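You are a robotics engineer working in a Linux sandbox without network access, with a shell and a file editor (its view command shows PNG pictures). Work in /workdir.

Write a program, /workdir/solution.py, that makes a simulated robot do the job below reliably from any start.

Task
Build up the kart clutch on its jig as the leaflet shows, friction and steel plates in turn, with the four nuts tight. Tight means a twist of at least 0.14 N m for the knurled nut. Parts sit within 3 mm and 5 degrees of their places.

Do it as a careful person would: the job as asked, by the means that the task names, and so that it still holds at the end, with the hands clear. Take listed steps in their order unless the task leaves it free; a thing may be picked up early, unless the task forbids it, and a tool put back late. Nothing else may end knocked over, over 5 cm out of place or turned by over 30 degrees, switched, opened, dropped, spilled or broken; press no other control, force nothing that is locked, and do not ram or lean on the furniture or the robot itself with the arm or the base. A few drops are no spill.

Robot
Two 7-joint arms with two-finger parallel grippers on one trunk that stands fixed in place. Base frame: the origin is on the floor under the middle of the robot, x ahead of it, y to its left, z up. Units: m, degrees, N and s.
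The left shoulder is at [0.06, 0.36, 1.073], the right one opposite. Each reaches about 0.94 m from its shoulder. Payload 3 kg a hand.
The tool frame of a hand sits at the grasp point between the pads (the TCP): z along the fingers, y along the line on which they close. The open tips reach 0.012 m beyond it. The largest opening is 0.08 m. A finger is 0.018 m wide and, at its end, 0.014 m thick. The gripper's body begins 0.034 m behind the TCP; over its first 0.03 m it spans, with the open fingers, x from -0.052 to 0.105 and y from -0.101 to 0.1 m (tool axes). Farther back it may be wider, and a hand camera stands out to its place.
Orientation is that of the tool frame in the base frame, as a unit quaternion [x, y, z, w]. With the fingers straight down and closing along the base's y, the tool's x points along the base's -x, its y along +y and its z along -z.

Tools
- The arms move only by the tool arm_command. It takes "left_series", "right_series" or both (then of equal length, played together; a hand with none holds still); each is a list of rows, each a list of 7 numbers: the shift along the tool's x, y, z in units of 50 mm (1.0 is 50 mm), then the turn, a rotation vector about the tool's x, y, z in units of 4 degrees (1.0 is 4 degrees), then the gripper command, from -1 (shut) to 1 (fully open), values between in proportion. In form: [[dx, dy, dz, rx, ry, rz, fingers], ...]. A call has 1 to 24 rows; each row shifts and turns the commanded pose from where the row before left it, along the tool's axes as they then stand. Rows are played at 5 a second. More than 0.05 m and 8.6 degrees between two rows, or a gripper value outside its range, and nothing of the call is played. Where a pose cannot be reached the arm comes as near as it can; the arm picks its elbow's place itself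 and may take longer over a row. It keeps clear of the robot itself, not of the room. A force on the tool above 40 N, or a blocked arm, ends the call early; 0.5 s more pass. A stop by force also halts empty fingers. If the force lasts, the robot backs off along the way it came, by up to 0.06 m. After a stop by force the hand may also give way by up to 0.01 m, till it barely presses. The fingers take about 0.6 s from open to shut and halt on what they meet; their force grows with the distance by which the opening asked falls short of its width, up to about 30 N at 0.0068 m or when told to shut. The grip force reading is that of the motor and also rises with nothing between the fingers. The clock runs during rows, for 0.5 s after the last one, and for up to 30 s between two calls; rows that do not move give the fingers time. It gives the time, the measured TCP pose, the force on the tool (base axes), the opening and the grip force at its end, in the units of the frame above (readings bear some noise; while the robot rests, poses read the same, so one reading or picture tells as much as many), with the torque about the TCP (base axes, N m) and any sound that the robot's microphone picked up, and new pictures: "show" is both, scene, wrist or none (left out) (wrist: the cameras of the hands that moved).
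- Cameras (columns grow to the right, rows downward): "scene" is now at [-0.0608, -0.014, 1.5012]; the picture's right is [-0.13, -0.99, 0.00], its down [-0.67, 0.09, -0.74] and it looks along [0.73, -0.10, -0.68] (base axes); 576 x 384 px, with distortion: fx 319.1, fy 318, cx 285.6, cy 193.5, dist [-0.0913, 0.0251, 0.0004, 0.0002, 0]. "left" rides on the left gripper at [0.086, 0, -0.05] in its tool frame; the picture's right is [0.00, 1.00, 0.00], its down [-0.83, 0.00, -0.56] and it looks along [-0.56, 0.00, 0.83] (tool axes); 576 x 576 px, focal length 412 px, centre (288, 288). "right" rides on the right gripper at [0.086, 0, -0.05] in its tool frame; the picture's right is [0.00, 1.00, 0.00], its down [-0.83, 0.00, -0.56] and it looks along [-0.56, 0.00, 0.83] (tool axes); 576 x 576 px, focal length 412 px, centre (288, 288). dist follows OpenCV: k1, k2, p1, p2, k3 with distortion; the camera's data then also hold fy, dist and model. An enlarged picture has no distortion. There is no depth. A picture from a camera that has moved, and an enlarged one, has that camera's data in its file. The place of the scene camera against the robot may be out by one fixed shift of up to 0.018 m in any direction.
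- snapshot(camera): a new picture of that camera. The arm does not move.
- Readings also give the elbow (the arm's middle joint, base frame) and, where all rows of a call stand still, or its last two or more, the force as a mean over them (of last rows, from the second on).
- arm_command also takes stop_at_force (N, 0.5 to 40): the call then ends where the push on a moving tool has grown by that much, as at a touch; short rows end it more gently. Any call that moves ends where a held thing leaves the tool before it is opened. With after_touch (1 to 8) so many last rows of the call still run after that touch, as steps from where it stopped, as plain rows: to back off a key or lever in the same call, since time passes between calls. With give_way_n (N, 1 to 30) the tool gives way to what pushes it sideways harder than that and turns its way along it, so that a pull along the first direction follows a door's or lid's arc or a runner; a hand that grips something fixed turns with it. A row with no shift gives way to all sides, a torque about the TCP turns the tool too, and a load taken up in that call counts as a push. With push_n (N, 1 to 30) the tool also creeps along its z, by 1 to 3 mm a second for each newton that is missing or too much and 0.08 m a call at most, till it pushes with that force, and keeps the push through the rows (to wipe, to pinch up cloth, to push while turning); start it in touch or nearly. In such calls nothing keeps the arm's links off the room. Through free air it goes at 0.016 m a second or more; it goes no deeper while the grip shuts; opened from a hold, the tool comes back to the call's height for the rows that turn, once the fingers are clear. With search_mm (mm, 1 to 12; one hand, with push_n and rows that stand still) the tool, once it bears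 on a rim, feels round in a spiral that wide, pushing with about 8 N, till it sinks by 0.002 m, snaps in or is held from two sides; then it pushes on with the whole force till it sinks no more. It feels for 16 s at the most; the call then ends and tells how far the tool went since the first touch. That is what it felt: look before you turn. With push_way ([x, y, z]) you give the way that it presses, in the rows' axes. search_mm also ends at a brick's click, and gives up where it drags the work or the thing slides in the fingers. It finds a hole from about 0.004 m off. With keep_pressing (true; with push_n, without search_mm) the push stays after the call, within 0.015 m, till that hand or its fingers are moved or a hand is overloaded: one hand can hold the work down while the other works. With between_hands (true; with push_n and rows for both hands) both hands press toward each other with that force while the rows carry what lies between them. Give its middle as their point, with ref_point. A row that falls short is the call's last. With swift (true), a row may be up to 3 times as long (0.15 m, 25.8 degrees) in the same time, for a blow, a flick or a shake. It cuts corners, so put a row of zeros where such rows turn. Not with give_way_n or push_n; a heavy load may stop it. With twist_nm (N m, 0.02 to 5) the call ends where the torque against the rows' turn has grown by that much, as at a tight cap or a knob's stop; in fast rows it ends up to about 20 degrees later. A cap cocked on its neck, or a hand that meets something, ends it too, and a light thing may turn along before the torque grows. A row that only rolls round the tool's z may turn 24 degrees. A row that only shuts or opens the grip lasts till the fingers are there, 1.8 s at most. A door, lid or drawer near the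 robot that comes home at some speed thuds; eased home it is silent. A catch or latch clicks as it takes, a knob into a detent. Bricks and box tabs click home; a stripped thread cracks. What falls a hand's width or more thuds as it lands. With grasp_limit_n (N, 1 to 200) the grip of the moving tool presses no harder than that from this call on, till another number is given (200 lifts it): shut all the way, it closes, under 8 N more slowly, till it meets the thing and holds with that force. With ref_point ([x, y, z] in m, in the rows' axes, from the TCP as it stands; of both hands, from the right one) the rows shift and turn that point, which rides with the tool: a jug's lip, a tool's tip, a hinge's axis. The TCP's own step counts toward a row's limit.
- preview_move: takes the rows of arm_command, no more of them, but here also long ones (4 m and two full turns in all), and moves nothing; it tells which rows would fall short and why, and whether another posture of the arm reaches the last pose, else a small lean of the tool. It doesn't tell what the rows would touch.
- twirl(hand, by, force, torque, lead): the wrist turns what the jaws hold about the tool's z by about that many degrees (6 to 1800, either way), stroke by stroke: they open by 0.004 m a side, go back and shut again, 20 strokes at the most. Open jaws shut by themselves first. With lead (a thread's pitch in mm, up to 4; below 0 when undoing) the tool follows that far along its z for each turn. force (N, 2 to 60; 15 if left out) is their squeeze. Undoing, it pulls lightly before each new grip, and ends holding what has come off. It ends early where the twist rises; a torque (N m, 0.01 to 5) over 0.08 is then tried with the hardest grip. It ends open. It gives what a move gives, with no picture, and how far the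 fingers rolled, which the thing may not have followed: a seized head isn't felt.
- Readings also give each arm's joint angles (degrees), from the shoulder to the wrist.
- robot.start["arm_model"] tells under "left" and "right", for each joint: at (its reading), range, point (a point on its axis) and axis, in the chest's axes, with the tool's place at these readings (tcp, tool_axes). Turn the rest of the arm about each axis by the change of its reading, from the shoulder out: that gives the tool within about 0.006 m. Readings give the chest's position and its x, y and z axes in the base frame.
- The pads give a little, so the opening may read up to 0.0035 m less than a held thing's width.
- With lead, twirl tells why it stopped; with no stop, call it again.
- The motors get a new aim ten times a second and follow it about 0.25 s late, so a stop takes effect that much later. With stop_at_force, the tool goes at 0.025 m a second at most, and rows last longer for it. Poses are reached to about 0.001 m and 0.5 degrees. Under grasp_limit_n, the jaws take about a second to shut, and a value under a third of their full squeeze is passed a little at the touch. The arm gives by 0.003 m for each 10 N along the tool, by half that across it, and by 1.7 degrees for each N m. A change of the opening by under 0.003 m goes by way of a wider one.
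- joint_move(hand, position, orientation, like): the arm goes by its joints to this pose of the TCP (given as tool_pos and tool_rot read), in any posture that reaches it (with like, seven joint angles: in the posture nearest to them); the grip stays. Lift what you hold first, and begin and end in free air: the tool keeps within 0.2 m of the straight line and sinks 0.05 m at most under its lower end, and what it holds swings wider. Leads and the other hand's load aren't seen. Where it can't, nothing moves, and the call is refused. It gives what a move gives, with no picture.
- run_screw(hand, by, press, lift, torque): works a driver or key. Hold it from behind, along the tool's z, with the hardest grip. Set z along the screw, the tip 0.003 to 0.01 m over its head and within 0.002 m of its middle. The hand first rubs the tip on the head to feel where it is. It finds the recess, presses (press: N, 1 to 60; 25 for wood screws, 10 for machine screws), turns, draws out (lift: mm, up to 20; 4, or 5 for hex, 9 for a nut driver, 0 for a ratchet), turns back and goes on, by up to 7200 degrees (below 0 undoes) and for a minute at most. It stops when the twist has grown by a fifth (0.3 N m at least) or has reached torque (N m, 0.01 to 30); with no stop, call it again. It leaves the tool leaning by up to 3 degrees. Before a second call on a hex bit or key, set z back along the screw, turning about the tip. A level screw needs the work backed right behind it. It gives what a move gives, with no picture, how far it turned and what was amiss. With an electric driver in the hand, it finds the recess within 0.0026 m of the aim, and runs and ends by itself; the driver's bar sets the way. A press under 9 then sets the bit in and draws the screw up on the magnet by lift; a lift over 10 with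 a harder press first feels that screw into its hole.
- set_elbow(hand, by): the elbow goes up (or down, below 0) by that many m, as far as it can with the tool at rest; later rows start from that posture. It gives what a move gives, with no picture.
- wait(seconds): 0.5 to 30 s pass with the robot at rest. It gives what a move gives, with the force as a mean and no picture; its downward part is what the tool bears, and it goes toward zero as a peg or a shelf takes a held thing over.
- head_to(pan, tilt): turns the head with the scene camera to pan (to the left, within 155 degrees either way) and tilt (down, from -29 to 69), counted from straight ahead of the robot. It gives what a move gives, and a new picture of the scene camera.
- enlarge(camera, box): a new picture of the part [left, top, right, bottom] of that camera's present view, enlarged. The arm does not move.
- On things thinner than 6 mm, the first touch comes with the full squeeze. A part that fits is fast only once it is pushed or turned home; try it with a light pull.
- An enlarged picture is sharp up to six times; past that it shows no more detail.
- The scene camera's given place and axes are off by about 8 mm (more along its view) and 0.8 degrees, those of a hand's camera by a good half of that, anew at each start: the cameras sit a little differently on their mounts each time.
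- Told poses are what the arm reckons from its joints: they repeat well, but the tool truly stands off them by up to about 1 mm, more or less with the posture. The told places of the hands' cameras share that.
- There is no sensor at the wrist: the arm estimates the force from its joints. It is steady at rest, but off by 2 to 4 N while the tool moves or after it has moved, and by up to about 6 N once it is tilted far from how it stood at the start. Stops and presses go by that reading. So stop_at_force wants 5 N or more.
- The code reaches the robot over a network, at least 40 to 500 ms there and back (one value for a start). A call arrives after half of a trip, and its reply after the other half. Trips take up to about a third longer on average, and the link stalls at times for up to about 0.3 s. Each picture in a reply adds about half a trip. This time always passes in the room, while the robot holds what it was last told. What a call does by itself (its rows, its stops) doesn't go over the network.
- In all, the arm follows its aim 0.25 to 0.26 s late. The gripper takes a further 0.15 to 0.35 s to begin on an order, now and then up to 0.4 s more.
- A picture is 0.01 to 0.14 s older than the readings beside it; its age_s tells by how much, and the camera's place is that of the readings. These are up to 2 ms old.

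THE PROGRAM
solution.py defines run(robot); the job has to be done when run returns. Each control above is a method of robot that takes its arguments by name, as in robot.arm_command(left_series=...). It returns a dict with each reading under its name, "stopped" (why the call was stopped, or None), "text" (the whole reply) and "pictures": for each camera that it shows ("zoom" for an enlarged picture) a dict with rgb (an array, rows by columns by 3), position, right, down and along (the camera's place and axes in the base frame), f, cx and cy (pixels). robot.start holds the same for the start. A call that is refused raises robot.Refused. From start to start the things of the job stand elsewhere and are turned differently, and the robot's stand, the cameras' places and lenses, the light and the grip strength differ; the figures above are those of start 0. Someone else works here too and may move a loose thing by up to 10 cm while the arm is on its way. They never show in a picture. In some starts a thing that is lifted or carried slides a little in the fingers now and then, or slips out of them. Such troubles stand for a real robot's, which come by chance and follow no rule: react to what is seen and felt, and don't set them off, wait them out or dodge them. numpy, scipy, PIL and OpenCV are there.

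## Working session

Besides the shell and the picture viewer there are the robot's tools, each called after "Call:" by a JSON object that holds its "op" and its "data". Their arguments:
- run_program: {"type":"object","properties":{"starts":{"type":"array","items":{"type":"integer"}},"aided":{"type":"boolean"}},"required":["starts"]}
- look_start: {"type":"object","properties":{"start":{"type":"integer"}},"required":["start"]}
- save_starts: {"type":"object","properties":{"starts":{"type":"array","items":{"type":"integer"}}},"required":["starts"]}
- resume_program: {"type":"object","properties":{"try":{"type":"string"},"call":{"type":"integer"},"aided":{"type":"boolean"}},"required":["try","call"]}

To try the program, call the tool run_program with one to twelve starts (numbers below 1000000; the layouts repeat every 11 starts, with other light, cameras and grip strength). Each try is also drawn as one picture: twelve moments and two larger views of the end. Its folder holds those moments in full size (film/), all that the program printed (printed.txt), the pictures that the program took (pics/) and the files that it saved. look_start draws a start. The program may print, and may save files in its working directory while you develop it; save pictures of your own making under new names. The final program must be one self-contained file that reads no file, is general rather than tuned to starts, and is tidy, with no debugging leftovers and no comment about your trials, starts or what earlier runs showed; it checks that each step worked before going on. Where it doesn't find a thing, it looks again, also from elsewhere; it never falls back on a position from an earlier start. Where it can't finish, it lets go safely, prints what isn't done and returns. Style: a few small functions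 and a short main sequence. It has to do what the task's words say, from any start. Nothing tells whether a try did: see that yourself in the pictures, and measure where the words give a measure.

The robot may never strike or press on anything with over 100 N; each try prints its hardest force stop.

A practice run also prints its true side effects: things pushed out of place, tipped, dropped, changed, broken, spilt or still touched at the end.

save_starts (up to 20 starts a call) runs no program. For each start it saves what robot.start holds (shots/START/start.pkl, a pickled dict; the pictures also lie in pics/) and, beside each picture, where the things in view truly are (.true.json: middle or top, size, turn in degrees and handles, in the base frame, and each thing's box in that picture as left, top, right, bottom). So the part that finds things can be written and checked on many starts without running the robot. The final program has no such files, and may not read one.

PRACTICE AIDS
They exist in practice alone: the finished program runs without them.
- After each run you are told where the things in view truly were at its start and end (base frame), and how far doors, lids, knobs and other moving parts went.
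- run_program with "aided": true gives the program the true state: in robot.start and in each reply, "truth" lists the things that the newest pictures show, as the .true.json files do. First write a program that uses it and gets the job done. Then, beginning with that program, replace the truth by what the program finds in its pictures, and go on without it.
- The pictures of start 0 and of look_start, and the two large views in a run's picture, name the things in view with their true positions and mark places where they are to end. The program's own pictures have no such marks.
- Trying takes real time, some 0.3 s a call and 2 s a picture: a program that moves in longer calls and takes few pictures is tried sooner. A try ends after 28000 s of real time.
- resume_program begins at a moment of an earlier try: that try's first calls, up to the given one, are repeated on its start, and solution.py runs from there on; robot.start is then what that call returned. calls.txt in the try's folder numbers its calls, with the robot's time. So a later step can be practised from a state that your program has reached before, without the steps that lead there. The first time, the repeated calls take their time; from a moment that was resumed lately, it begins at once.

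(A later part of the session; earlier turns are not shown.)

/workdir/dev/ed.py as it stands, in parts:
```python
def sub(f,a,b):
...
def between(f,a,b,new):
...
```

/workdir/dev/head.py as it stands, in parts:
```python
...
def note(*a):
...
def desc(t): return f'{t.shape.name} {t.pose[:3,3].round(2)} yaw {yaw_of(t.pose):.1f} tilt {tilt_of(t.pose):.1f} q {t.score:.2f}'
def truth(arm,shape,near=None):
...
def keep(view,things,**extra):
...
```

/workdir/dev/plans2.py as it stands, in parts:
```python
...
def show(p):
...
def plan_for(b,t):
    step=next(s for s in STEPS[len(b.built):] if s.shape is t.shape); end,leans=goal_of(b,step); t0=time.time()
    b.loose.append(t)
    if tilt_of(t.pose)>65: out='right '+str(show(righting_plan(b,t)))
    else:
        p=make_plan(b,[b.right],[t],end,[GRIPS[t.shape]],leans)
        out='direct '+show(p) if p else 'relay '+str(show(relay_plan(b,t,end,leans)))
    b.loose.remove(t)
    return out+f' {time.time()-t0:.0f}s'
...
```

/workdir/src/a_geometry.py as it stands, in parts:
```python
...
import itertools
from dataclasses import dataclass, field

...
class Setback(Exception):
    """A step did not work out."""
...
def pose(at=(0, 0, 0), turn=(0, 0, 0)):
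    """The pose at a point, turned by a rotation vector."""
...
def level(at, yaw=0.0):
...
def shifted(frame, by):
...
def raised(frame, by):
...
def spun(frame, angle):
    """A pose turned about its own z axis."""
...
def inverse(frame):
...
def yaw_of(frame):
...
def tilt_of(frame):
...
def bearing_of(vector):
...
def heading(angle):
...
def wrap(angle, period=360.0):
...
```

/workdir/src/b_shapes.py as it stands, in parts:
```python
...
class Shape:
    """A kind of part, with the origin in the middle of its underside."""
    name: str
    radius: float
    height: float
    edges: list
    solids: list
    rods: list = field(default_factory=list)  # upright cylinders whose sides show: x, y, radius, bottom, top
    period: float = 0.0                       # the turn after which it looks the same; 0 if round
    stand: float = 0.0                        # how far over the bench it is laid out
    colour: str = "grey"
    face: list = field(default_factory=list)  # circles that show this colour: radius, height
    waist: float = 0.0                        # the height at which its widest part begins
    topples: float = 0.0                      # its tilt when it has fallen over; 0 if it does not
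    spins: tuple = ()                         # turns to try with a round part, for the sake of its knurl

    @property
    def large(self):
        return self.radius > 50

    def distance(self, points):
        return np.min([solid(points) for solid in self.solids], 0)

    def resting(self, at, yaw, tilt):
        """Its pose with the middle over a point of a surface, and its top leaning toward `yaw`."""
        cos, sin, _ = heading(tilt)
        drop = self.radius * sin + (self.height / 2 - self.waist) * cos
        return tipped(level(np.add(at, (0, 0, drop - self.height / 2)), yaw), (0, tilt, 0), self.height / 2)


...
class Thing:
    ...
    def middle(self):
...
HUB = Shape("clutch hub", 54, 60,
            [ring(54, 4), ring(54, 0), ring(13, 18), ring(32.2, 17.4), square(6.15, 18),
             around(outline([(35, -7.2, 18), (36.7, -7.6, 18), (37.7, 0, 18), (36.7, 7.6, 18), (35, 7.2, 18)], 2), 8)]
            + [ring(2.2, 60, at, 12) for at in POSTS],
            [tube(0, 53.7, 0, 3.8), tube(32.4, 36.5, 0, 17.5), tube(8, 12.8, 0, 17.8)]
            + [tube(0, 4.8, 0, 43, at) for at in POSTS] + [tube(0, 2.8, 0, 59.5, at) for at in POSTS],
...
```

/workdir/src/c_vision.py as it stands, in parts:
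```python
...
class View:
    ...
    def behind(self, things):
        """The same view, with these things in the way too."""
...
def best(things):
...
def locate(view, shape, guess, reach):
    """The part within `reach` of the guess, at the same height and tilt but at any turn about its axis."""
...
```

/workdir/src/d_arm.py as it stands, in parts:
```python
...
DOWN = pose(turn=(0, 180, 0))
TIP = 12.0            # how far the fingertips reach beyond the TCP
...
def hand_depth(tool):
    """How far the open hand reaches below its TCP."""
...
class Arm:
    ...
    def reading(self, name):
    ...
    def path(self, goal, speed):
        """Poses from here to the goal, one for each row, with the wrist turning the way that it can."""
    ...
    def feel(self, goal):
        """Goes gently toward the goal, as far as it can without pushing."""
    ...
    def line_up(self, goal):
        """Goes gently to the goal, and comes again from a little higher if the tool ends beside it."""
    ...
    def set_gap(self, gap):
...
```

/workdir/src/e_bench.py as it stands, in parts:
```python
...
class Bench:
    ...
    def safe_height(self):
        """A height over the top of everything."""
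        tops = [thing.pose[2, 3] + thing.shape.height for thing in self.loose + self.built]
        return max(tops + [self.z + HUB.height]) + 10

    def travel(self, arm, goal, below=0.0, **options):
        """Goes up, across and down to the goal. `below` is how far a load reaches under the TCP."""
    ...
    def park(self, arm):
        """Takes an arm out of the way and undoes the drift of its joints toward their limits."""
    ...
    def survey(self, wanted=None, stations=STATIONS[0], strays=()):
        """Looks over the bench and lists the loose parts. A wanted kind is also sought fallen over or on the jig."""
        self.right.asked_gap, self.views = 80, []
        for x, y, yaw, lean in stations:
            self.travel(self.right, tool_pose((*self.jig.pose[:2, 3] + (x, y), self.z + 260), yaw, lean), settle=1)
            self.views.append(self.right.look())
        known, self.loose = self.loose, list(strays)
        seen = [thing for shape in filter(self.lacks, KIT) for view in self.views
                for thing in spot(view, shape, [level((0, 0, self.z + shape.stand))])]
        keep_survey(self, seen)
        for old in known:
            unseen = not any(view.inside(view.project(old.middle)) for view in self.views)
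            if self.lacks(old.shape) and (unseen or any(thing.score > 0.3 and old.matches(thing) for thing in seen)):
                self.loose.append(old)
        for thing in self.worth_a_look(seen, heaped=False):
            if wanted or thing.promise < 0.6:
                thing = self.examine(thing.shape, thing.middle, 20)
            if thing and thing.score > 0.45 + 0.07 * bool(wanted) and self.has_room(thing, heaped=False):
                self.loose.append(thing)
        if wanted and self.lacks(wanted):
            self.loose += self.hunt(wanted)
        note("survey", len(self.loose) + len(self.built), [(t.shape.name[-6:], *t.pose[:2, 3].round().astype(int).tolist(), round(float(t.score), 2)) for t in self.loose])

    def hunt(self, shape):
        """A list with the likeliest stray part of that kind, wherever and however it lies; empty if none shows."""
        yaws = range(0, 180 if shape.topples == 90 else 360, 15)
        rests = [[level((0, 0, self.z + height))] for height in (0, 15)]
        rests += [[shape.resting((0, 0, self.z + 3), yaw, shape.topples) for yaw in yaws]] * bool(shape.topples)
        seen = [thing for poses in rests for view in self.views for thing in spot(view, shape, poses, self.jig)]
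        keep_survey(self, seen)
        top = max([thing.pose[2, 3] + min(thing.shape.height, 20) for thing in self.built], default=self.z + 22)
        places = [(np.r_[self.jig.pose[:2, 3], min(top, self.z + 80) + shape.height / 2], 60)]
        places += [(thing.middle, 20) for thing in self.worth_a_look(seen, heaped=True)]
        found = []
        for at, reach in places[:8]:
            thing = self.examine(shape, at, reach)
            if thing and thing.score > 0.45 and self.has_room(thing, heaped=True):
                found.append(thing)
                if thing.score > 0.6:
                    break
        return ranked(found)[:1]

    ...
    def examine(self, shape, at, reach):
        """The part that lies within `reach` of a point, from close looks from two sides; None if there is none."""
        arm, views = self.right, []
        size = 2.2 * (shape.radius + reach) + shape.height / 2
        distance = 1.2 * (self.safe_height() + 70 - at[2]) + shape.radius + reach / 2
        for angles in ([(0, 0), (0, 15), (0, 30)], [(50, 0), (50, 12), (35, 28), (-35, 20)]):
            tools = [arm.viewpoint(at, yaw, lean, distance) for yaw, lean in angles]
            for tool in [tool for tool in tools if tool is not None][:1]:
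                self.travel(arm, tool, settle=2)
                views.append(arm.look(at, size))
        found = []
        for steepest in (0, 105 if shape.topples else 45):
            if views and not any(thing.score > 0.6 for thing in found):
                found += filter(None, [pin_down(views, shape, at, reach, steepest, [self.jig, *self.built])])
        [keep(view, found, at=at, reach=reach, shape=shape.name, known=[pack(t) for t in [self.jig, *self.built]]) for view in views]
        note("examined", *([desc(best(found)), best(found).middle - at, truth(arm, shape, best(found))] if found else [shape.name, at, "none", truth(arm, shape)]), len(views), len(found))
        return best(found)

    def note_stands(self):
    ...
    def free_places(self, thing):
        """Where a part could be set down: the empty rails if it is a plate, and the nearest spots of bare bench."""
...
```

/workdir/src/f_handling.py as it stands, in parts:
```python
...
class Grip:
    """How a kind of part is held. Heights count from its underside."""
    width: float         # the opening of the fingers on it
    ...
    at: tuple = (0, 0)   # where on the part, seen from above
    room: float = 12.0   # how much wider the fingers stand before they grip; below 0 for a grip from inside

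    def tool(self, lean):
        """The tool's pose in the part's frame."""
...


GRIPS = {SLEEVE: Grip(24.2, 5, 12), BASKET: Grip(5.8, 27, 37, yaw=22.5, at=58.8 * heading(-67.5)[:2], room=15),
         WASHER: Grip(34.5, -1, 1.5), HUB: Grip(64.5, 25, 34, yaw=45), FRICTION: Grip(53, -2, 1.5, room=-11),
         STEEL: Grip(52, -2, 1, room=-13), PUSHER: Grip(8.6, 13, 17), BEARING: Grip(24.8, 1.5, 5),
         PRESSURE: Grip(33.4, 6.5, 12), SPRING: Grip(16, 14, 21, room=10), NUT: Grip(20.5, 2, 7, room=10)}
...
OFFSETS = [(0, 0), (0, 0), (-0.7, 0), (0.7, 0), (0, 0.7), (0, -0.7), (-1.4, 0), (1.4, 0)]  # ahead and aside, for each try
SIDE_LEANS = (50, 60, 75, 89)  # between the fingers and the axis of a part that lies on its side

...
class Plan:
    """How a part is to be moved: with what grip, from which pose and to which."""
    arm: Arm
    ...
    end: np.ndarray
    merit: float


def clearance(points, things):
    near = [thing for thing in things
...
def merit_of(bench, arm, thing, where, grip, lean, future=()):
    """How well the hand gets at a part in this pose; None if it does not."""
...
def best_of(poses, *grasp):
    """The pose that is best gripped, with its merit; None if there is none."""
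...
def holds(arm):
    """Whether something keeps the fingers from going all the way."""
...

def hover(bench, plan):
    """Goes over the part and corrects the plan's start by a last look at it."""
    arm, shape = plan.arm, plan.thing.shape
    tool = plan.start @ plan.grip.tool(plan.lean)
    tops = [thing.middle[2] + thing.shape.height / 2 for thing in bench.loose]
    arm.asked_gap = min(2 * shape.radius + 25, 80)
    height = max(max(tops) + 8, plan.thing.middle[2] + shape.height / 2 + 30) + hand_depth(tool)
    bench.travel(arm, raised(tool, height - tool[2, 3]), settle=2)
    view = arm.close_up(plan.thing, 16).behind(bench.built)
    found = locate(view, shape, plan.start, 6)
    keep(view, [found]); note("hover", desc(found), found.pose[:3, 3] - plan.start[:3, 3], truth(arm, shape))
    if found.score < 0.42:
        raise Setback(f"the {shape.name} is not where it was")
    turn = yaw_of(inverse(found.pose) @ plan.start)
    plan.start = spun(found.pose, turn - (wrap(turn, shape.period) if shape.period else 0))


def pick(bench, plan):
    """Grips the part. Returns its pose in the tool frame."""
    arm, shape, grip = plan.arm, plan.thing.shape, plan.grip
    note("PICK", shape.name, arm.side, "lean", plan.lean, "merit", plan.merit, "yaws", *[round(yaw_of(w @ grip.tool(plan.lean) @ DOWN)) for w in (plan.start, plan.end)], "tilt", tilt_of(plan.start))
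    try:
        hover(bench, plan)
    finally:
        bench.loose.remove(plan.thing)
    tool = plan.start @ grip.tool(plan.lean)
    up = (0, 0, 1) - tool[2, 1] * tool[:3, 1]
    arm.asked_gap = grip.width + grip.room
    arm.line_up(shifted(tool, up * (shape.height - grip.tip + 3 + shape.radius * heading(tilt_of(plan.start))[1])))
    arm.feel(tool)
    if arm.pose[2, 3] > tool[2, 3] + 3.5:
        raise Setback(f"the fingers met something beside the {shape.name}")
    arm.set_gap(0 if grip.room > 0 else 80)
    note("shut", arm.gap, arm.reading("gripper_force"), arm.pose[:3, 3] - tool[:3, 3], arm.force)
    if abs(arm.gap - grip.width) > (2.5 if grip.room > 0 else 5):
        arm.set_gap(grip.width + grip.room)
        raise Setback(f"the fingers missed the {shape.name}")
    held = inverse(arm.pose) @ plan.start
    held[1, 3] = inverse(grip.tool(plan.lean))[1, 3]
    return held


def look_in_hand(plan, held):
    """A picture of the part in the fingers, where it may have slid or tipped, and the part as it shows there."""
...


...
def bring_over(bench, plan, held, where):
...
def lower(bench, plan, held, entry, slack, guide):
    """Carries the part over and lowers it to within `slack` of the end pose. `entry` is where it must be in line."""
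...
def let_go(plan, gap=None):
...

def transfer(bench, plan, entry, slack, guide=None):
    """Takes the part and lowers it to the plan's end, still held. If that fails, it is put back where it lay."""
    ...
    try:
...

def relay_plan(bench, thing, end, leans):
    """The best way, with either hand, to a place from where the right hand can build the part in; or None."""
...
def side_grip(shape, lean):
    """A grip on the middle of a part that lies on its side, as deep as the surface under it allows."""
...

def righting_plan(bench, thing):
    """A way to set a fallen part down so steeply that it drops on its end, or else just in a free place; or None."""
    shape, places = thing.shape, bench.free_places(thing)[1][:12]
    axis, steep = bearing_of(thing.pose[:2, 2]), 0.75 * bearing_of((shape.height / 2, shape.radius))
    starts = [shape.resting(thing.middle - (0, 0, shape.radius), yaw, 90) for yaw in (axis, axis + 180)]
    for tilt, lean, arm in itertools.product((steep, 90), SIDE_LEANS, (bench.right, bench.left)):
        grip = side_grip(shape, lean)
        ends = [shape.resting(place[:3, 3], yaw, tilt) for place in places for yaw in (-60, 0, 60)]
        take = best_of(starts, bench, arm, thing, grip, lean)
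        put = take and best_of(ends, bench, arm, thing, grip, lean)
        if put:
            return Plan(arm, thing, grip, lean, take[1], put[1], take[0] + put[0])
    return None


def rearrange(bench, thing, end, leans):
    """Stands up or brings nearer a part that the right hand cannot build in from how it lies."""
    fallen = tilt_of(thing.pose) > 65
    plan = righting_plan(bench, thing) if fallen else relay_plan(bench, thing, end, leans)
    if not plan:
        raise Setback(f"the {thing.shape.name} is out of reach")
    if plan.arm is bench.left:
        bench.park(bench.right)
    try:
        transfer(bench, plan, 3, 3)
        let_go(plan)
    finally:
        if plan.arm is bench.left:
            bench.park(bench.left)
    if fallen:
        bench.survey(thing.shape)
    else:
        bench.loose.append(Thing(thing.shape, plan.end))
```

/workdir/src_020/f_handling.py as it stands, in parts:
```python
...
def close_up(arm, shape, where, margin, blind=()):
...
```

```bash
cd /workdir; python3 - <<'EOF'
import sys,re; sys.path.insert(0,'dev')
from ed import *
sub('b_shapes.py','''    @property
    def promise''','''    @property
    def top(self):
        return self.middle[2] + self.extent((0, 0, 1))

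    def extent(self, way):
        """How far it reaches from its middle in a direction."""
        along = min(abs(self.pose[:3, 2] @ way), 1)
        return self.shape.radius * np.sqrt(1 - along ** 2) + self.shape.height / 2 * along

    @property
    def promise''')
f='e_bench.py'
sub(f,'''        tops = [thing.pose[2, 3] + thing.shape.height for thing in self.loose + self.built]
        return max(tops + [self.z + HUB.height]) + 10''','''        return max([thing.top for thing in self.loose + self.built] + [self.z + HUB.height]) + 10''')
sub(f,"if thing and thing.score > 0.45 + 0.07 * bool(wanted) and self.has_room","if thing and (thing.score > 0.52 or not wanted) and self.has_room")
sub(f,"if thing and thing.score > 0.45 and self.has_room","if thing and self.has_room")
sub(f,"        return best(found)\n","        return best(thing for thing in found if thing.score > 0.45)\n")
f='f_handling.py'
sub(f,'''below 0 for a grip from inside
''','''below 0 for a grip from inside
    doubt: float = 2.5   # how far the opening may differ from the width
''')
sub(f,"Grip(53, -2, 1.5, room=-11)","Grip(53, -2, 1.5, room=-11, doubt=5)")
sub(f,"Grip(52, -2, 1, room=-13)","Grip(52, -2, 1, room=-13, doubt=5)")
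sub(f,'''    merit: float

''','''    merit: float
    rough: bool = False  # whether the part may sit in the fingers in any way

''')
between(f,'def hover','def look_in_hand','''def hover(bench, plan):
    """Goes over the part and corrects the plan's start by a last look at it."""
    arm, thing, shape = plan.arm, plan.thing, plan.thing.shape
    tool = plan.start @ plan.grip.tool(plan.lean)
    arm.asked_gap = min(2 * shape.radius + 25, 80)
    height = max(max(other.top for other in bench.loose) + 8, thing.top + 30) + hand_depth(tool)
    bench.travel(arm, raised(tool, height - tool[2, 3]), settle=2)
    view = arm.close_up(thing, 16).behind(bench.built)
    found = locate(view, shape, thing.pose, 6)
    keep(view, [found]); note("hover", desc(found), found.pose[:3, 3] - thing.pose[:3, 3], truth(arm, shape))
    if found.score < 0.42:
        raise Setback(f"the {shape.name} is not where it was")
    turn = yaw_of(inverse(found.pose) @ thing.pose)
    plan.start = spun(found.pose, turn - (wrap(turn, shape.period) if shape.period else 0)) @ inverse(thing.pose) @ plan.start


def pick(bench, plan):
    """Grips the part. Returns its pose in the tool frame."""
    arm, shape, grip = plan.arm, plan.thing.shape, plan.grip
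    note("PICK", shape.name, arm.side, "lean", plan.lean, "merit", plan.merit, "yaws", *[round(yaw_of(w @ grip.tool(plan.lean) @ DOWN)) for w in (plan.start, plan.end)], "tilt", tilt_of(plan.thing.pose), "rough" * plan.rough, grip.width)
    try:
        hover(bench, plan)
    finally:
        bench.loose.remove(plan.thing)
    tool = plan.start @ grip.tool(plan.lean)
    up = (0, 0, 1) - tool[2, 1] * tool[:3, 1]
    arm.asked_gap = grip.width + grip.room
    arm.line_up(shifted(tool, up * (plan.thing.top + 4 + TIP - tool[2, 3])))
    arm.feel(tool)
    if arm.pose[2, 3] > tool[2, 3] + 3.5:
        raise Setback(f"the fingers met something beside the {shape.name}")
    arm.set_gap(0 if grip.room > 0 else 80)
    note("shut", arm.gap, arm.reading("gripper_force"), arm.pose[:3, 3] - tool[:3, 3], arm.force)
    if not holds(arm) or abs(arm.gap - grip.width) > grip.doubt:
        arm.set_gap(grip.width + grip.room)
        raise Setback(f"the fingers missed the {shape.name}")
    held = inverse(arm.pose) @ plan.start
    held[1, 3] = inverse(grip.tool(plan.lean))[1, 3]
    return held


''')
between(f,'def transfer','def relay_plan','''def set_down(bench, plan, held, where):
    bring_over(bench, plan, held, where)
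    plan.arm.feel(raised(where @ inverse(held), -2))


def transfer(bench, plan, entry, slack, guide=None):
    """Takes the part and lowers it to the plan's end, still held. If that fails, it is put back where it lay."""
    held = pick(bench, plan)
    try:
        return set_down(bench, plan, held, plan.end) if plan.rough else lower(bench, plan, held, entry, slack, guide)
    except Setback:
        if holds(plan.arm):
            set_down(bench, plan, held, plan.start)
            let_go(plan)
        raise


''')
between(f,'def righting_plan',None,'''def righting_plan(bench, thing):
    """A way to take a part that lies on its side and to set it down so steeply that it falls on its end; or None."""
    shape, places = thing.shape, bench.free_places(thing)[1][:12]
    axis, steep = bearing_of(thing.pose[:2, 2]), 0.75 * bearing_of((shape.height / 2, shape.radius))
    starts = [shape.resting(thing.middle - (0, 0, shape.radius), yaw, 90) for yaw in (axis, axis + 180)]
    ends = [shape.resting(place[:3, 3], yaw, steep) for place in places for yaw in (-60, 0, 60)]
    for arm, lean in itertools.product((bench.right, bench.left), SIDE_LEANS):
        grip = side_grip(shape, lean)
        take = best_of(starts, bench, arm, thing, grip, lean)
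        put = take and best_of(ends, bench, arm, thing, grip, lean)
        if put:
            return Plan(arm, thing, grip, lean, take[1], put[1], take[0] + put[0])
    return None


def rough_plan(bench, thing):
    """A way to take a small part just as it lies to a free place, with its top turned toward the robot; or None."""
    arm, depth, plans = bench.right, thing.extent((0, 0, 1)), []
    for yaw, aside, tip, lean in itertools.product(range(0, 360, 10), (0, -4, 4), (1, 0.7 * depth), (0, 14)):
        across = heading(yaw + 90)
        grip = Grip(2 * thing.extent(across), tip, depth, at=(aside, 0), room=6, doubt=15)
        start, along = level(thing.middle - (0, 0, depth), yaw), abs(thing.pose[:3, 2] @ across)
        merit = merit_of(bench, arm, thing, start, grip, lean)
        if merit is not None:
            plans.append(Plan(arm, thing, grip, lean, start, start, merit - 12 * along * (1.1 - along) - abs(aside) / 2 - tip / 4, True))
    places = bench.free_places(thing)[1][:12]
    for turn, plan in itertools.product((180, 135, 225, 0), sorted(plans, key=lambda plan: -plan.merit)[:4]):
        yaw = yaw_of(plan.start) + turn - bearing_of(thing.pose[:2, 2])
        put = best_of([level(place[:3, 3], yaw) for place in places], bench, arm, thing, plan.grip, plan.lean)
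        if put:
            return replace(plan, end=put[1])
    return None


def rearrange(bench, thing, end, leans):
    """Stands up or brings nearer a part that the right hand cannot build in from how it lies."""
    fallen = tilt_of(thing.pose) > 65
    plan = righting_plan(bench, thing) if fallen else relay_plan(bench, thing, end, leans)
    plan = plan or (not thing.shape.large and rough_plan(bench, thing))
    if not plan:
        raise Setback(f"the {thing.shape.name} is out of reach")
    if plan.arm is bench.left:
        bench.park(bench.right)
    try:
        transfer(bench, plan, 3, 3)
        let_go(plan)
    finally:
        if plan.arm is bench.left:
            bench.park(bench.left)
    moved = Thing(thing.shape, plan.end)
    bench.loose += filter(None, [bench.examine(moved.shape, moved.middle, 25) if fallen or plan.rough else moved])

''')
sub(f,"SIDE_LEANS = (50, 60, 75, 89)","SIDE_LEANS = (50, 60, 75)")
sub('a_geometry.py',"import dataclass, field","import dataclass, field, replace")
s=open('dev/plans2.py').read()
s=s.replace("    b.loose.remove(t)","    if 'None' in out: out+=' rough '+str(show(rough_plan(b,t)))\n    b.loose.remove(t)")
open('dev/plans2.py','w').write(s)
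EOF
python3 dev/plans2.py
```

```text
12 release bearing [ 836.08 -170.31  810.09] yaw 1.0 tilt 27.9 q 0.59 relay None rough right lean 14 merit 5.2 w27.20268391865191 tool tilt [14, 14] end [ 675. -191.  740.] tilt 0 24s
13 thrust washer [ 816.25 -177.87  785.76] yaw 1.1 tilt 26.3 q 0.78 direct right lean 14 merit 4.3 w34.5 tool tilt [13, 14] end [ 835. -170.  780.] tilt 0 0s
19 steel plate [ 834.01 -213.85  806.69] yaw -0.5 tilt 19.0 q 0.60 direct right lean 4 merit 13.2 w52 tool tilt [19, 4] end [ 835. -170.  804.] tilt 0 0s
14 knurled nut [ 815.16 -204.95  816.92] yaw 2.7 tilt 89.3 q 0.66 right None rough right lean 0 merit 4.8 w20.632857942132212 tool tilt [0, 0] end [ 814. -331.  740.] tilt 0 1s
16 pusher [ 733.87 -126.68  759.74] yaw -2.4 tilt 51.4 q 0.63 direct right lean 4 merit 19.9 w8.6 tool tilt [47, 4] end [ 836. -171.  792.] tilt 0 0s
bronze sleeve [754.08 -86.7  752.1 ] 0 right right lean 60 merit 18.7 w24.2 tool tilt [30, 19] end [ 608. -210.  747.] tilt 41 0s
bronze sleeve [754.08 -86.7  752.1 ] 45 right None rough right lean 0 merit 10.3 w20.11039813434287 tool tilt [0, 0] end [594. -10. 739.] tilt 0 1s
bronze sleeve [754.08 -86.7  752.1 ] 90 right None rough right lean 0 merit 8.3 w25.46497075728806 tool tilt [0, 0] end [594. -10. 739.] tilt 0 1s
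bronze sleeve [754.08 -86.7  752.1 ] 135 right None rough right lean 0 merit 9.4 w26.473670821751483 tool tilt [0, 0] end [ 614. -210.  739.] tilt 0 1s
pusher [ 721.99 -164.28  749.31] 0 relay None rough right lean 14 merit 9.6 w22.0 tool tilt [14, 14] end [654. -50. 739.] tilt 0 23s
pusher [ 721.99 -164.28  749.31] 45 relay None rough right lean 14 merit 8.7 w23.286215212743787 tool tilt [14, 14] end [ 594. -150.  739.] tilt 0 22s
pusher [ 721.99 -164.28  749.31] 90 relay left lean -42 merit 2.6 w8.6 tool tilt [23, 42] end [ 614. -170.  739.] tilt 0 3s
pusher [ 721.99 -164.28  749.31] 135 relay right lean -42 merit 14.4 w8.6 tool tilt [8, 42] end [ 614. -170.  739.] tilt 0 4s
pusher [ 721.99 -164.28  749.31] 180 relay right lean -42 merit 14.7 w8.6 tool tilt [8, 42] end [ 614. -170.  739.] tilt 0 4s
pusher [ 721.99 -164.28  749.31] 270 relay right lean -35 merit 12.8 w8.6 tool tilt [25, 35] end [ 674. -190.  739.] tilt 0 3s
release bearing [ 693.99 -229.63  752.6 ] 0 right right lean 50 merit 20.2 w24.8 tool tilt [40, 5] end [ 671. -310.  750.] tilt 55 0s
release bearing [ 693.99 -229.63  752.6 ] 45 right right lean 50 merit 22.8 w24.8 tool tilt [40, 5] end [ 671. -310.  750.] tilt 55 0s
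release bearing [ 693.99 -229.63  752.6 ] 90 right right lean 50 merit 16.4 w24.8 tool tilt [40, 5] end [ 671. -310.  750.] tilt 55 0s
release bearing [ 693.99 -229.63  752.6 ] 135 right right lean 50 merit 23.6 w24.8 tool tilt [40, 5] end [ 671. -310.  750.] tilt 55 0s
clutch spring [ 650.64 -157.21  748.1 ] 0 right right lean 50 merit 23.2 w16 tool tilt [40, 27] end [ 668. -210.  743.] tilt 23 0s
clutch spring [ 650.64 -157.21  748.1 ] 45 right right lean 50 merit 9.9 w16 tool tilt [40, 27] end [ 668. -210.  743.] tilt 23 0s
clutch spring [ 650.64 -157.21  748.1 ] 90 right right lean 50 merit 18.6 w16 tool tilt [40, 27] end [ 688. -210.  743.] tilt 23 0s
clutch spring [ 650.64 -157.21  748.1 ] 135 right right lean 50 merit 24.0 w16 tool tilt [40, 27] end [ 688. -210.  743.] tilt 23 0s
knurled nut [ 609.37 -307.29  750.6 ] 0 right right lean 50 merit 24.6 w20.5 tool tilt [40, 2] end [ 610. -370.  747.] tilt 48 0s
knurled nut [ 609.37 -307.29  750.6 ] 45 right right lean 60 merit 24.3 w20.5 tool tilt [30, 12] end [ 610. -370.  747.] tilt 48 0s
knurled nut [ 609.37 -307.29  750.6 ] 90 right right lean 50 merit 23.9 w20.5 tool tilt [40, 2] end [ 610. -370.  747.] tilt 48 0s
knurled nut [ 609.37 -307.29  750.6 ] 135 right right lean 50 merit 23.6 w20.5 tool tilt [40, 2] end [ 610. -370.  747.] tilt 48 0s
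```

```bash
cd /workdir && ls && ls dev src runs && wc -l src/*.py && cat dev/mk.sh dev/head.py dev/t_drop.py
```

```text
__pycache__
dev
pics
runs
shots
solution.py
src
src_020
src_027
start0
tmp
dev:
base0.py
brief.py
ed.py
freefit.py
head.py
hunt.py
hunt2.py
ks.py
lib.py
meas.py
mk.sh
mk2.py
nutstat.py
plans.py
plans2.py
regress.py
shaft.py
show.py
stud.py
surv.py
t0.py
t1.py
t_all.py
t_drop.py
t_post.py
t_steps.py
t_survey.py

runs:
002_start1
003_start0
004_start0
005_start0
006_start0
007_start0
008_start0
009_start3
009_start4
010_start0
011_start0
012_start0
013_start0
014_start0
015_start0
016_start0
017_start0
018_start0
019_start1
019_start3
019_start7
019_start9
020_start11
020_start12
020_start13
020_start14
020_start15
020_start16
020_start17
020_start18
020_start19
020_start20
020_start21
020_start24
021_start15
022_start18
023_start11
023_start15
023_start17
023_start18
023_start19
023_start20
024_start11
025_start11
026_start11
026_start15
026_start23
026_start27
026_start32
026_start35
026_start36
027_start12
027_start13
027_start14
027_start16
027_start17
027_start18
027_start19
027_start20

src:
a_geometry.py
b_shapes.py
c_vision.py
d_arm.py
e_bench.py
f_handling.py
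g_nuts.py
h_main.py
  113 src/a_geometry.py
  175 src/b_shapes.py
  364 src/c_vision.py
  157 src/d_arm.py
  222 src/e_bench.py
  289 src/f_handling.py
   66 src/g_nuts.py
  171 src/h_main.py
 1557 total
#!/bin/bash
# usage: mk.sh tail.py [checkpoint.pkl]
cd /workdir; cat src/*.py dev/head.py "$1" > solution.py
if [ -n "$2" ]; then echo "STATE='$(base64 -w0 $2)'" >> solution.py; python3 -c "import pickle;print('resume at call',pickle.load(open('$2','rb'))['calls'])"; fi
python3 -m py_compile solution.py && date
import pickle, time, base64
np.set_printoptions(precision=2, suppress=True, linewidth=200)
T0=time.time(); CALLS=[0]; KEPT=[0]; CLOCK=[0]; TRUTH=[None]; LOG=[None]
def note(*a):
    print(f'[{CALLS[0]} {CLOCK[0]:.0f}s w{time.time()-T0:.0f}]',*[round(float(x),2) if isinstance(x,(float,np.floating)) else x for x in a], flush=True, file=LOG[0] or LOG.__setitem__(0,open('log.txt','w')) or LOG[0])
def desc(t): return f'{t.shape.name} {t.pose[:3,3].round(2)} yaw {yaw_of(t.pose):.1f} tilt {tilt_of(t.pose):.1f} q {t.score:.2f}'
def truth(arm,shape,near=None):
    t=TRUTH[0]
    if not t: return ''
    t=t['things'] if isinstance(t,dict) else t
    c=[x for x in t if x['name']==shape.name]
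    if not c: return 'T?'
    x=min(c,key=lambda x:np.linalg.norm(np.array(x['centre'])*1000-(near or arm).pose[:3,3]))
    return f"T{[round(v*1000) for v in x['centre'][:2]+x['foot_top_z']]} y{x['yaw']} t{x['tilt']}"
def keep_survey(b,seen):
    if len(b.stands): pickle.dump(dict(views=[freeze(v) for v in b.views],seen=[pack(t) for t in seen],truth=TRUTH[0]),open(f's{CALLS[0]:04d}_{len(seen)}.pkl','wb'))
def keep(view,things,**extra):
    im=np.clip(view.rgb*1.3,0,255).astype(np.uint8)
    for t in things:
        e=edges_in_view(view,t.shape,t.pose)
        for u in view.project(carry(t.pose,e[:,:3])):
            if np.abs(u).max()<2000: cv2.circle(im,tuple(int(round(x)) for x in u*16),16,(255,0,255),-1,cv2.LINE_AA,4)
    KEPT[0]+=1
    cv2.imwrite(f'k{CALLS[0]:04d}_{KEPT[0]:03d}.jpg',im[...,::-1])
    pickle.dump(dict(told=view.told,camera=view.camera,rgb=view.rgb,f=view.focal,centre=view.centre,things=[pack(t) for t in things],
                     blind=[pack(t) for t in view.blind[1:]],tool=view.blind[0].pose if view.blind else None,gap=LASTGAP[0],truth=TRUTH[0],**extra),open(f'k{CALLS[0]:04d}_{KEPT[0]:03d}.pkl','wb'))
LASTGAP=[None]
class Counted:
    def __init__(s,r): s._r=r; s.start=r.start; s.Refused=r.Refused
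    def __getattr__(s,n):
        f=getattr(s._r,n)
        def g(**k):
            CALLS[0]+=1
            r=f(**k)
            CLOCK[0]=r.get('clock',CLOCK[0]); TRUTH[0]=r.get('truth') or TRUTH[0]
            if 'right_grip_width' in r: LASTGAP[0]=(r['left_grip_width']*1000,r['right_grip_width']*1000)
            t=r.get('text','')
            for w in ('out of reach','thud','crack','click','posture'):
                if w in t: note('TEXT',n,t[max(0,t.index(w)-100):t.index(w)+100].replace('\n',' | ')); break
            return r
        return g
def pack(t): return (t.shape.name,t.pose,t.score)
def unpack(p):
    return Thing([v for v in globals().values() if isinstance(v,Shape) and v.name==p[0]][0],p[1],p[2])
def freeze(v):
    if isinstance(v,Thing): return ('Thing',pack(v))
    if isinstance(v,View): return ('View',dict(told=v.told,camera=v.camera,png=cv2.imencode('.jpg',v.rgb,[1,92])[1],f=v.focal,centre=v.centre))
    if isinstance(v,list): return [freeze(x) for x in v]
    return v
def thaw(v):
    if isinstance(v,tuple) and len(v)==2 and isinstance(v[0],str) and v[0]=='Thing': return unpack(v[1])
    if isinstance(v,tuple) and len(v)==2 and isinstance(v[0],str) and v[0]=='View': return review(dict(v[1],rgb=cv2.imdecode(v[1]['png'],1)))
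    if isinstance(v,list): return [thaw(x) for x in v]
    return v
def checkpoint(b,name,**extra):
    st=dict(calls=CALLS[0],extra=extra,bench={k:freeze(v) for k,v in vars(b).items() if k not in('left','right','robot')},
            arms={s:{k:freeze(v) for k,v in vars(getattr(b,s)).items() if k not in('robot','reply')} for s in('left','right')})
    pickle.dump(st,open(f'ck_{name}.pkl','wb')); note('CK',name)
def restore(robot,cls):
    st=pickle.loads(base64.b64decode(STATE)); CALLS[0]=st['calls']
    b=cls.__new__(cls); vars(b).update({k:thaw(v) for k,v in st['bench'].items()}); b.robot=robot
    for s in('left','right'):
        a=Arm.__new__(Arm); vars(a).update({k:thaw(v) for k,v in st['arms'][s].items()}); a.robot=robot; a.reply=robot.start; setattr(b,s,a)
    return b,st['extra']
def review(d):
    t=d['told']
    return View(dict(right=t[:3,0],down=t[:3,1],along=t[:3,2],position=t[:3,3]/1000,rgb=d['rgb'],f=d['f'],cx=d['centre'][0]+.5,cy=d['centre'][1]+.5),inverse(t)@d['camera'])

DROPS={}
_lower=lower
def lower(bench, plan, held, entry, slack, guide):
    key=len(bench.built)
    if key in DROPS and plan.thing.shape is STEPS[key].shape:
        u=DROPS.pop(key); arm=plan.arm
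        tool=plan.end@inverse(held); here=arm.pose
        up=bench.safe_height()-plan.start[2,3]; top=raised(tool,bench.safe_height()-plan.end[2,3])
        if u<0.35: arm.move(raised(here,up*u/0.35+3),150)
        elif u<0.8:
            arm.move(raised(here,up),150); p=arm.path(top,230); n=max(2,int(len(p)*(u-0.35)/0.45))
            arm.play(p[:n])
        else:
            bring_over(bench,plan,held,plan.end); arm.move(raised(top,-(u-0.8)/0.2*max(top[2,3]-tool[2,3]-entry-3,0)),100)
        note('DROP',plan.thing.shape.name,u,(arm.pose@held)[:3,3])
        arm.set_gap(plan.grip.width+plan.grip.room); arm.move(arm.pose,settle=3)
        raise Setback('it was dropped for a test')
    return _lower(bench, plan, held, entry, slack, guide)
_run=run
def run(robot):
    rng=np.random.default_rng(int(robot.start['pictures']['scene']['rgb'].sum())+SEED)
    for k in range(20):
        if rng.random()<(0.5 if k<12 else 0.3): DROPS[k]=rng.random()
    note('drops',{k:round(v,2) for k,v in DROPS.items()})
    _run(robot)
SEED=1
```

```bash
cd /workdir && cat src/a_geometry.py src/b_shapes.py
```

```text
"""Builds up the kart clutch on its jig, part by part, in the order of the leaflet.

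The hand cameras are first calibrated on the jig's label. Each part is then found by fitting a
model of its edges to the pictures: on the bench, in the fingers and at last in its seat.
Lengths are in mm and angles in degrees. Poses are 4 x 4 matrices in the robot's base frame.
"""
import copy
import itertools
from dataclasses import dataclass, field, replace

import cv2
import numpy as np
from scipy.optimize import least_squares
from scipy.spatial.transform import Rotation


class Setback(Exception):
    """A step did not work out."""


class Missing(Exception):
    """A step cannot be done, however often it is tried."""


# ---------------------------------------------------------------- geometry

def pose(at=(0, 0, 0), turn=(0, 0, 0)):
    """The pose at a point, turned by a rotation vector."""
    matrix = np.eye(4)
    matrix[:3, :3] = Rotation.from_rotvec(np.array(turn, float), degrees=True).as_matrix()
    matrix[:3, 3] = at
    return matrix


def level(at, yaw=0.0):
    return pose(at, (0, 0, yaw))


def shifted(frame, by):
    return pose(by) @ frame


def raised(frame, by):
    return shifted(frame, (0, 0, by))


def spun(frame, angle):
    """A pose turned about its own z axis."""
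    return frame @ level((0, 0, 0), angle)


def tipped(frame, turn, height):
    """A pose turned by a rotation vector in its own axes, about the point at that height on its z axis."""
    return frame @ pose((0, 0, height), turn) @ pose((0, 0, -height))


def nudged(frame, change):
    """A pose shifted by change[:3] and turned about its own origin by change[3:], in base axes."""
    return pose(frame[:3, 3] + change[:3], change[3:]) @ shifted(frame, -frame[:3, 3])


def carry(frame, points):
    """Points given in a frame, in the axes of its parent."""
    return np.asarray(points, float) @ frame[:3, :3].T + frame[:3, 3]


def inverse(frame):
    return np.linalg.inv(frame)


def turn_of(frame):
    return Rotation.from_matrix(frame[:3, :3]).as_rotvec(degrees=True)


def yaw_of(frame):
    return np.degrees(np.arctan2(frame[1, 0] - frame[0, 1], frame[0, 0] + frame[1, 1]))


def tilt_of(frame):
    return np.degrees(np.arccos(np.clip(frame[2, 2], -1, 1)))


def bearing_of(vector):
    return np.degrees(np.arctan2(vector[1], vector[0]))


def heading(angle):
    return np.array([np.cos(np.radians(angle)), np.sin(np.radians(angle)), 0.0])


def wrap(angle, period=360.0):
    return (angle + period / 2) % period - period / 2


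def apart(a, b):
    """The level distance between two poses."""
    return np.linalg.norm(a[:2, 3] - b[:2, 3])


def grid(*axes):
    return np.stack(np.meshgrid(*axes, indexing="ij"), -1).reshape(-1, len(axes))


def span(half, step):
    count = int(np.ceil(half / step - 1e-9))
    return np.arange(-count, count + 1) * step


def lattice(reach, step):
    """Shifts within a reach along x, y and z."""
    return grid(*(span(half, step) for half in reach))


# ---------------------------------------------------------------- the parts

def ring(radius, z, at=(0, 0), count=None):
    """Points of a level circle, each with its tangent."""
    angle = np.linspace(0, 2 * np.pi, count or int(np.clip(3 * radius, 24, 96)), endpoint=False)
    cos, sin, zero = np.cos(angle), np.sin(angle), 0 * angle
    return np.stack([at[0] + radius * cos, at[1] + radius * sin, z + zero, -sin, cos, zero], 1)


def outline(corners, count=3):
    """Points along the straight lines from corner to corner, each with its tangent."""
    corners, share = np.array(corners, float), (np.arange(count)[:, None] + 1) / (count + 1)
    return np.vstack([np.hstack([a + share * (b - a), np.tile((b - a) / np.linalg.norm(b - a), (count, 1))])
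                      for a, b in zip(corners, corners[1:])])


def around(edges, count, first=0.0):
    """Edges repeated at equal angles round the z axis."""
    turns = [level((0, 0, 0), first + 360 * k / count) for k in range(count)]
    return np.vstack([np.hstack([carry(turn, edges[:, :3]), carry(turn, edges[:, 3:])]) for turn in turns])


def tube(inner, outer, bottom, top, at=(0, 0)):
    """The signed distance from an upright tube, as a function of points."""
    def distance(points):
        radius = np.hypot(points[..., 0] - at[0], points[..., 1] - at[1])
        across = np.maximum(radius - outer, inner - radius if inner else -np.inf)
        return np.maximum(across, np.maximum(bottom - points[..., 2], points[..., 2] - top))
    return distance


def block(low, high):
    """The signed distance from a box, as a function of points."""
    low, high = np.array(low, float), np.array(high, float)
    return lambda points: np.maximum(low - points, points - high).max(-1)


@dataclass(eq=False)
class Shape:
    """A kind of part, with the origin in the middle of its underside."""
    name: str
    radius: float
    height: float
    edges: list
    solids: list
    rods: list = field(default_factory=list)  # upright cylinders whose sides show: x, y, radius, bottom, top
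    period: float = 0.0                       # the turn after which it looks the same; 0 if round
    stand: float = 0.0                        # how far over the bench it is laid out
    colour: str = "grey"
    face: list = field(default_factory=list)  # circles that show this colour: radius, height
    waist: float = 0.0                        # the height at which its widest part begins
    topples: float = 0.0                      # its tilt when it has fallen over; 0 if it does not
    spins: tuple = ()                         # turns to try with a round part, for the sake of its knurl

    @property
    def large(self):
        return self.radius > 50

    def distance(self, points):
        return np.min([solid(points) for solid in self.solids], 0)

    def resting(self, at, yaw, tilt):
        """Its pose with the middle over a point of a surface, and its top leaning toward `yaw`."""
        cos, sin, _ = heading(tilt)
        drop = self.radius * sin + (self.height / 2 - self.waist) * cos
        return tipped(level(np.add(at, (0, 0, drop - self.height / 2)), yaw), (0, tilt, 0), self.height / 2)


@dataclass(eq=False)
class Thing:
    shape: Shape
    pose: np.ndarray
    score: float = 1.0

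    @property
    def middle(self):
        return carry(self.pose, (0, 0, self.shape.height / 2))

    @property
    def top(self):
        return self.middle[2] + self.extent((0, 0, 1))

    def extent(self, way):
        """How far it reaches from its middle in a direction."""
        along = min(abs(self.pose[:3, 2] @ way), 1)
        return self.shape.radius * np.sqrt(1 - along ** 2) + self.shape.height / 2 * along

    @property
    def promise(self):
        """Its score in a view from afar, where large parts show less well but are seldom mistaken."""
        return self.score + 0.15 * self.shape.large

    def distance(self, points):
        return self.shape.distance(carry(inverse(self.pose), points))

    def matches(self, other):
        return self.shape is other.shape and apart(self.pose, other.pose) < 4


def both_ends(height, *circles):
    """Circles (radius, depth) at the two ends of a part."""
    return [ring(radius, z) for radius, depth in circles for z in (depth, height - depth)]


def square(half, z, count=5):
    return around(outline([(half, -half, z), (half, half, z)], count), 4)


POSTS = [tuple(27.5 * heading(45 + 90 * k)[:2]) for k in range(4)]
LABEL = np.array([[-6.6, -45, 0], [-6.6, 45, 0], [6.6, -45, 0], [6.6, 45, 0]])
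LABEL_ON_JIG = np.array([-59.0, 0, 10.5])

SHAFT = Shape("shaft", 8, 53.4, [square(4.0, 53.4), square(5.8, 50.8)], [tube(0, 4, 43, 53)])
STUD = Shape("stud", 3, 103, [ring(2.2, 103)], [tube(0, 2.8, 86, 102.4)], rods=[(0, 0, 3, 96, 101.5)])
JIG = Shape("jig", 100, 53.4, [ring(20.7, 22), ring(21.7, 21), *SHAFT.edges],
            [block((-70, -70, 0), (70, 70, 10)), tube(0, 21.5, 10, 22), tube(0, 7.8, 22, 43), tube(0, 4, 43, 53)],
            rods=[(0, 0, 8, 24, 41)], period=90)
SLEEVE = Shape("bronze sleeve", 12.5, 18,
               both_ends(18, (9.4, 0), (11.75, 0), (8.7, 0.7), (12.45, 0.7)),
               [tube(8.9, 12.3, 0, 17.4)], rods=[(0, 0, 12.45, 2, 16)], colour="yellow", face=[(10.6, 18)],
               topples=90)
BASKET = Shape("clutch basket", 63, 47,
               [ring(13.2, 15.3), ring(61.6, 15), ring(61.6, 9.5),
                around(outline([(59.2, -14.1, 47), (60.9, 0, 47), (59.2, 14.1, 47)], 4), 8, 22.5),
                around(outline([(56.8, -13.6, 47), (58.4, 0, 47), (56.8, 13.6, 47)], 4), 8, 22.5),
                around(outline([(54.7, -14.5, 42), (54.7, -14.5, 16), (56.6, 0, 15.3), (54.7, 14.5, 16),
                                (54.7, 14.5, 42)], 3), 8, 22.5)],
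               [tube(13.3, 61.2, 0, 15), tube(57, 61, 15, 46.5)], period=45, face=[(35, 15.3)])
WASHER = Shape("thrust washer", 18, 3,
               [ring(9.4, 3), ring(17.3, 3), ring(8.7, 2.3), ring(17.95, 2.3), ring(8.7, 0.5), ring(17.95, 0.5)],
               [tube(8.9, 17.7, 0.7, 2.4)], stand=9, face=[(13.4, 3)])
HUB = Shape("clutch hub", 54, 60,
            [ring(54, 4), ring(54, 0), ring(13, 18), ring(32.2, 17.4), square(6.15, 18),
             around(outline([(35, -7.2, 18), (36.7, -7.6, 18), (37.7, 0, 18), (36.7, 7.6, 18), (35, 7.2, 18)], 2), 8)]
            + [ring(2.2, 60, at, 12) for at in POSTS],
            [tube(0, 53.7, 0, 3.8), tube(32.4, 36.5, 0, 17.5), tube(8, 12.8, 0, 17.8)]
            + [tube(0, 4.8, 0, 43, at) for at in POSTS] + [tube(0, 2.8, 0, 59.5, at) for at in POSTS],
            rods=[(*at, 5, 20, 42) for at in POSTS] + [(*at, 3, 47, 58) for at in POSTS], period=90, face=[(46, 4)])
FRICTION = Shape("friction plate", 61, 3.4,
                 [ring(40.2, 2.8), ring(41, 3.2), ring(54.3, 3.2),
                  around(outline([(55, -6.1, 2.8), (60.5, -6.1, 2.8), (60.5, 6.1, 2.8), (55, 6.1, 2.8)]), 8),
                  around(outline([(42, -1.2, 3.2), (53, -1.2, 3.2)]), 16),
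                  around(outline([(42, 1.2, 3.2), (53, 1.2, 3.2)]), 16)],
                 [tube(40.4, 54.6, 0, 2.7)], period=45, stand=12, colour="brown", face=[(47.5, 3.2)])
STEEL = Shape("steel plate", 54, 2.2,
              [ring(54, 2.2), around(outline([(38.3, -8.8, 2.2), (39.3, 0, 2.2), (38.3, 8.8, 2.2)]), 8),
               around(outline([(39, -3.6, 2.2), (35, -3.6, 2.2), (35, 3.6, 2.2), (39, 3.6, 2.2)], 4), 8, 22.5)],
              [tube(39.5, 53.8, 0, 2.1)], period=45, stand=12, face=[(47, 2.2)])
PUSHER = Shape("pusher", 11, 20,
               [ring(10.95, 12), ring(10.95, 8), ring(4.0, 20), ring(4.8, 19.2), ring(4.8, 12), ring(5.8, 0.7)],
               [tube(0, 10.7, 8, 11.8), tube(0, 4.6, 0, 19.3), tube(0, 5.6, 0, 8)],
               rods=[(0, 0, 4.8, 13, 19), (0, 0, 5.8, 1, 7)], stand=8, face=[(8, 12), (2, 20)],
               waist=8, topples=50)
BEARING = Shape("release bearing", 13, 8,
                both_ends(8, (5.8, 0), (8.1, 0), (10.3, 0), (12.3, 0), (5.05, 0.7), (12.95, 0.7)),
                [tube(5.3, 12.7, 0.6, 7.4)], rods=[(0, 0, 12.95, 1.5, 6.5)], face=[(9.2, 8)], topples=90)
PRESSURE = Shape("pressure plate", 54, 16,
                 [ring(54, 5), ring(54, 0), ring(8.6, 16), ring(7.8, 15.2), ring(16.2, 16), ring(17, 15.2)]
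                 + [ring(5.6, 5, at) for at in POSTS],
                 [tube(17, 53.7, 0, 4.8), tube(8, 16.8, 0, 15.3)], period=90, stand=12, colour="red", face=[(44, 5)])
SPRING = Shape("clutch spring", 8.5, 28,
               both_ends(28, (6.6, 0), (7.9, 0), (5.9, 0.7), (8.4, 0.7)),
               [tube(6.2, 8.2, 0, 27.3)], colour="blue", face=[(7.2, 28)], topples=90)
NUT = Shape("knurled nut", 11, 11,
            both_ends(11, (2.88, 0)) + [around(ring(radius, z, count=1), 24, first) for radius, first in ((11, 0), (10.35, 7.5))
                                for z in (0, 11)],
            [tube(3.1, 10.2, 0, 10.8)], rods=[(0, 0, 10.97, 1, 10)], colour="yellow", face=[(6.8, 11)], topples=90,
            spins=(0, -2, 2, -5, 5, 7.5))
RAILS = Shape("rails", 80, 12, [], [block((-75, y - 4, 0), (75, y + 4, 12)) for y in (-30, 30)])
STAND = Shape("stand", 25, 16, [], [tube(0, 25, 0, 16)])

KIT = {SLEEVE: 1, BASKET: 1, WASHER: 1, HUB: 1, FRICTION: 3, STEEL: 2, PUSHER: 1, BEARING: 1,
       PRESSURE: 1, SPRING: 4, NUT: 4}
```

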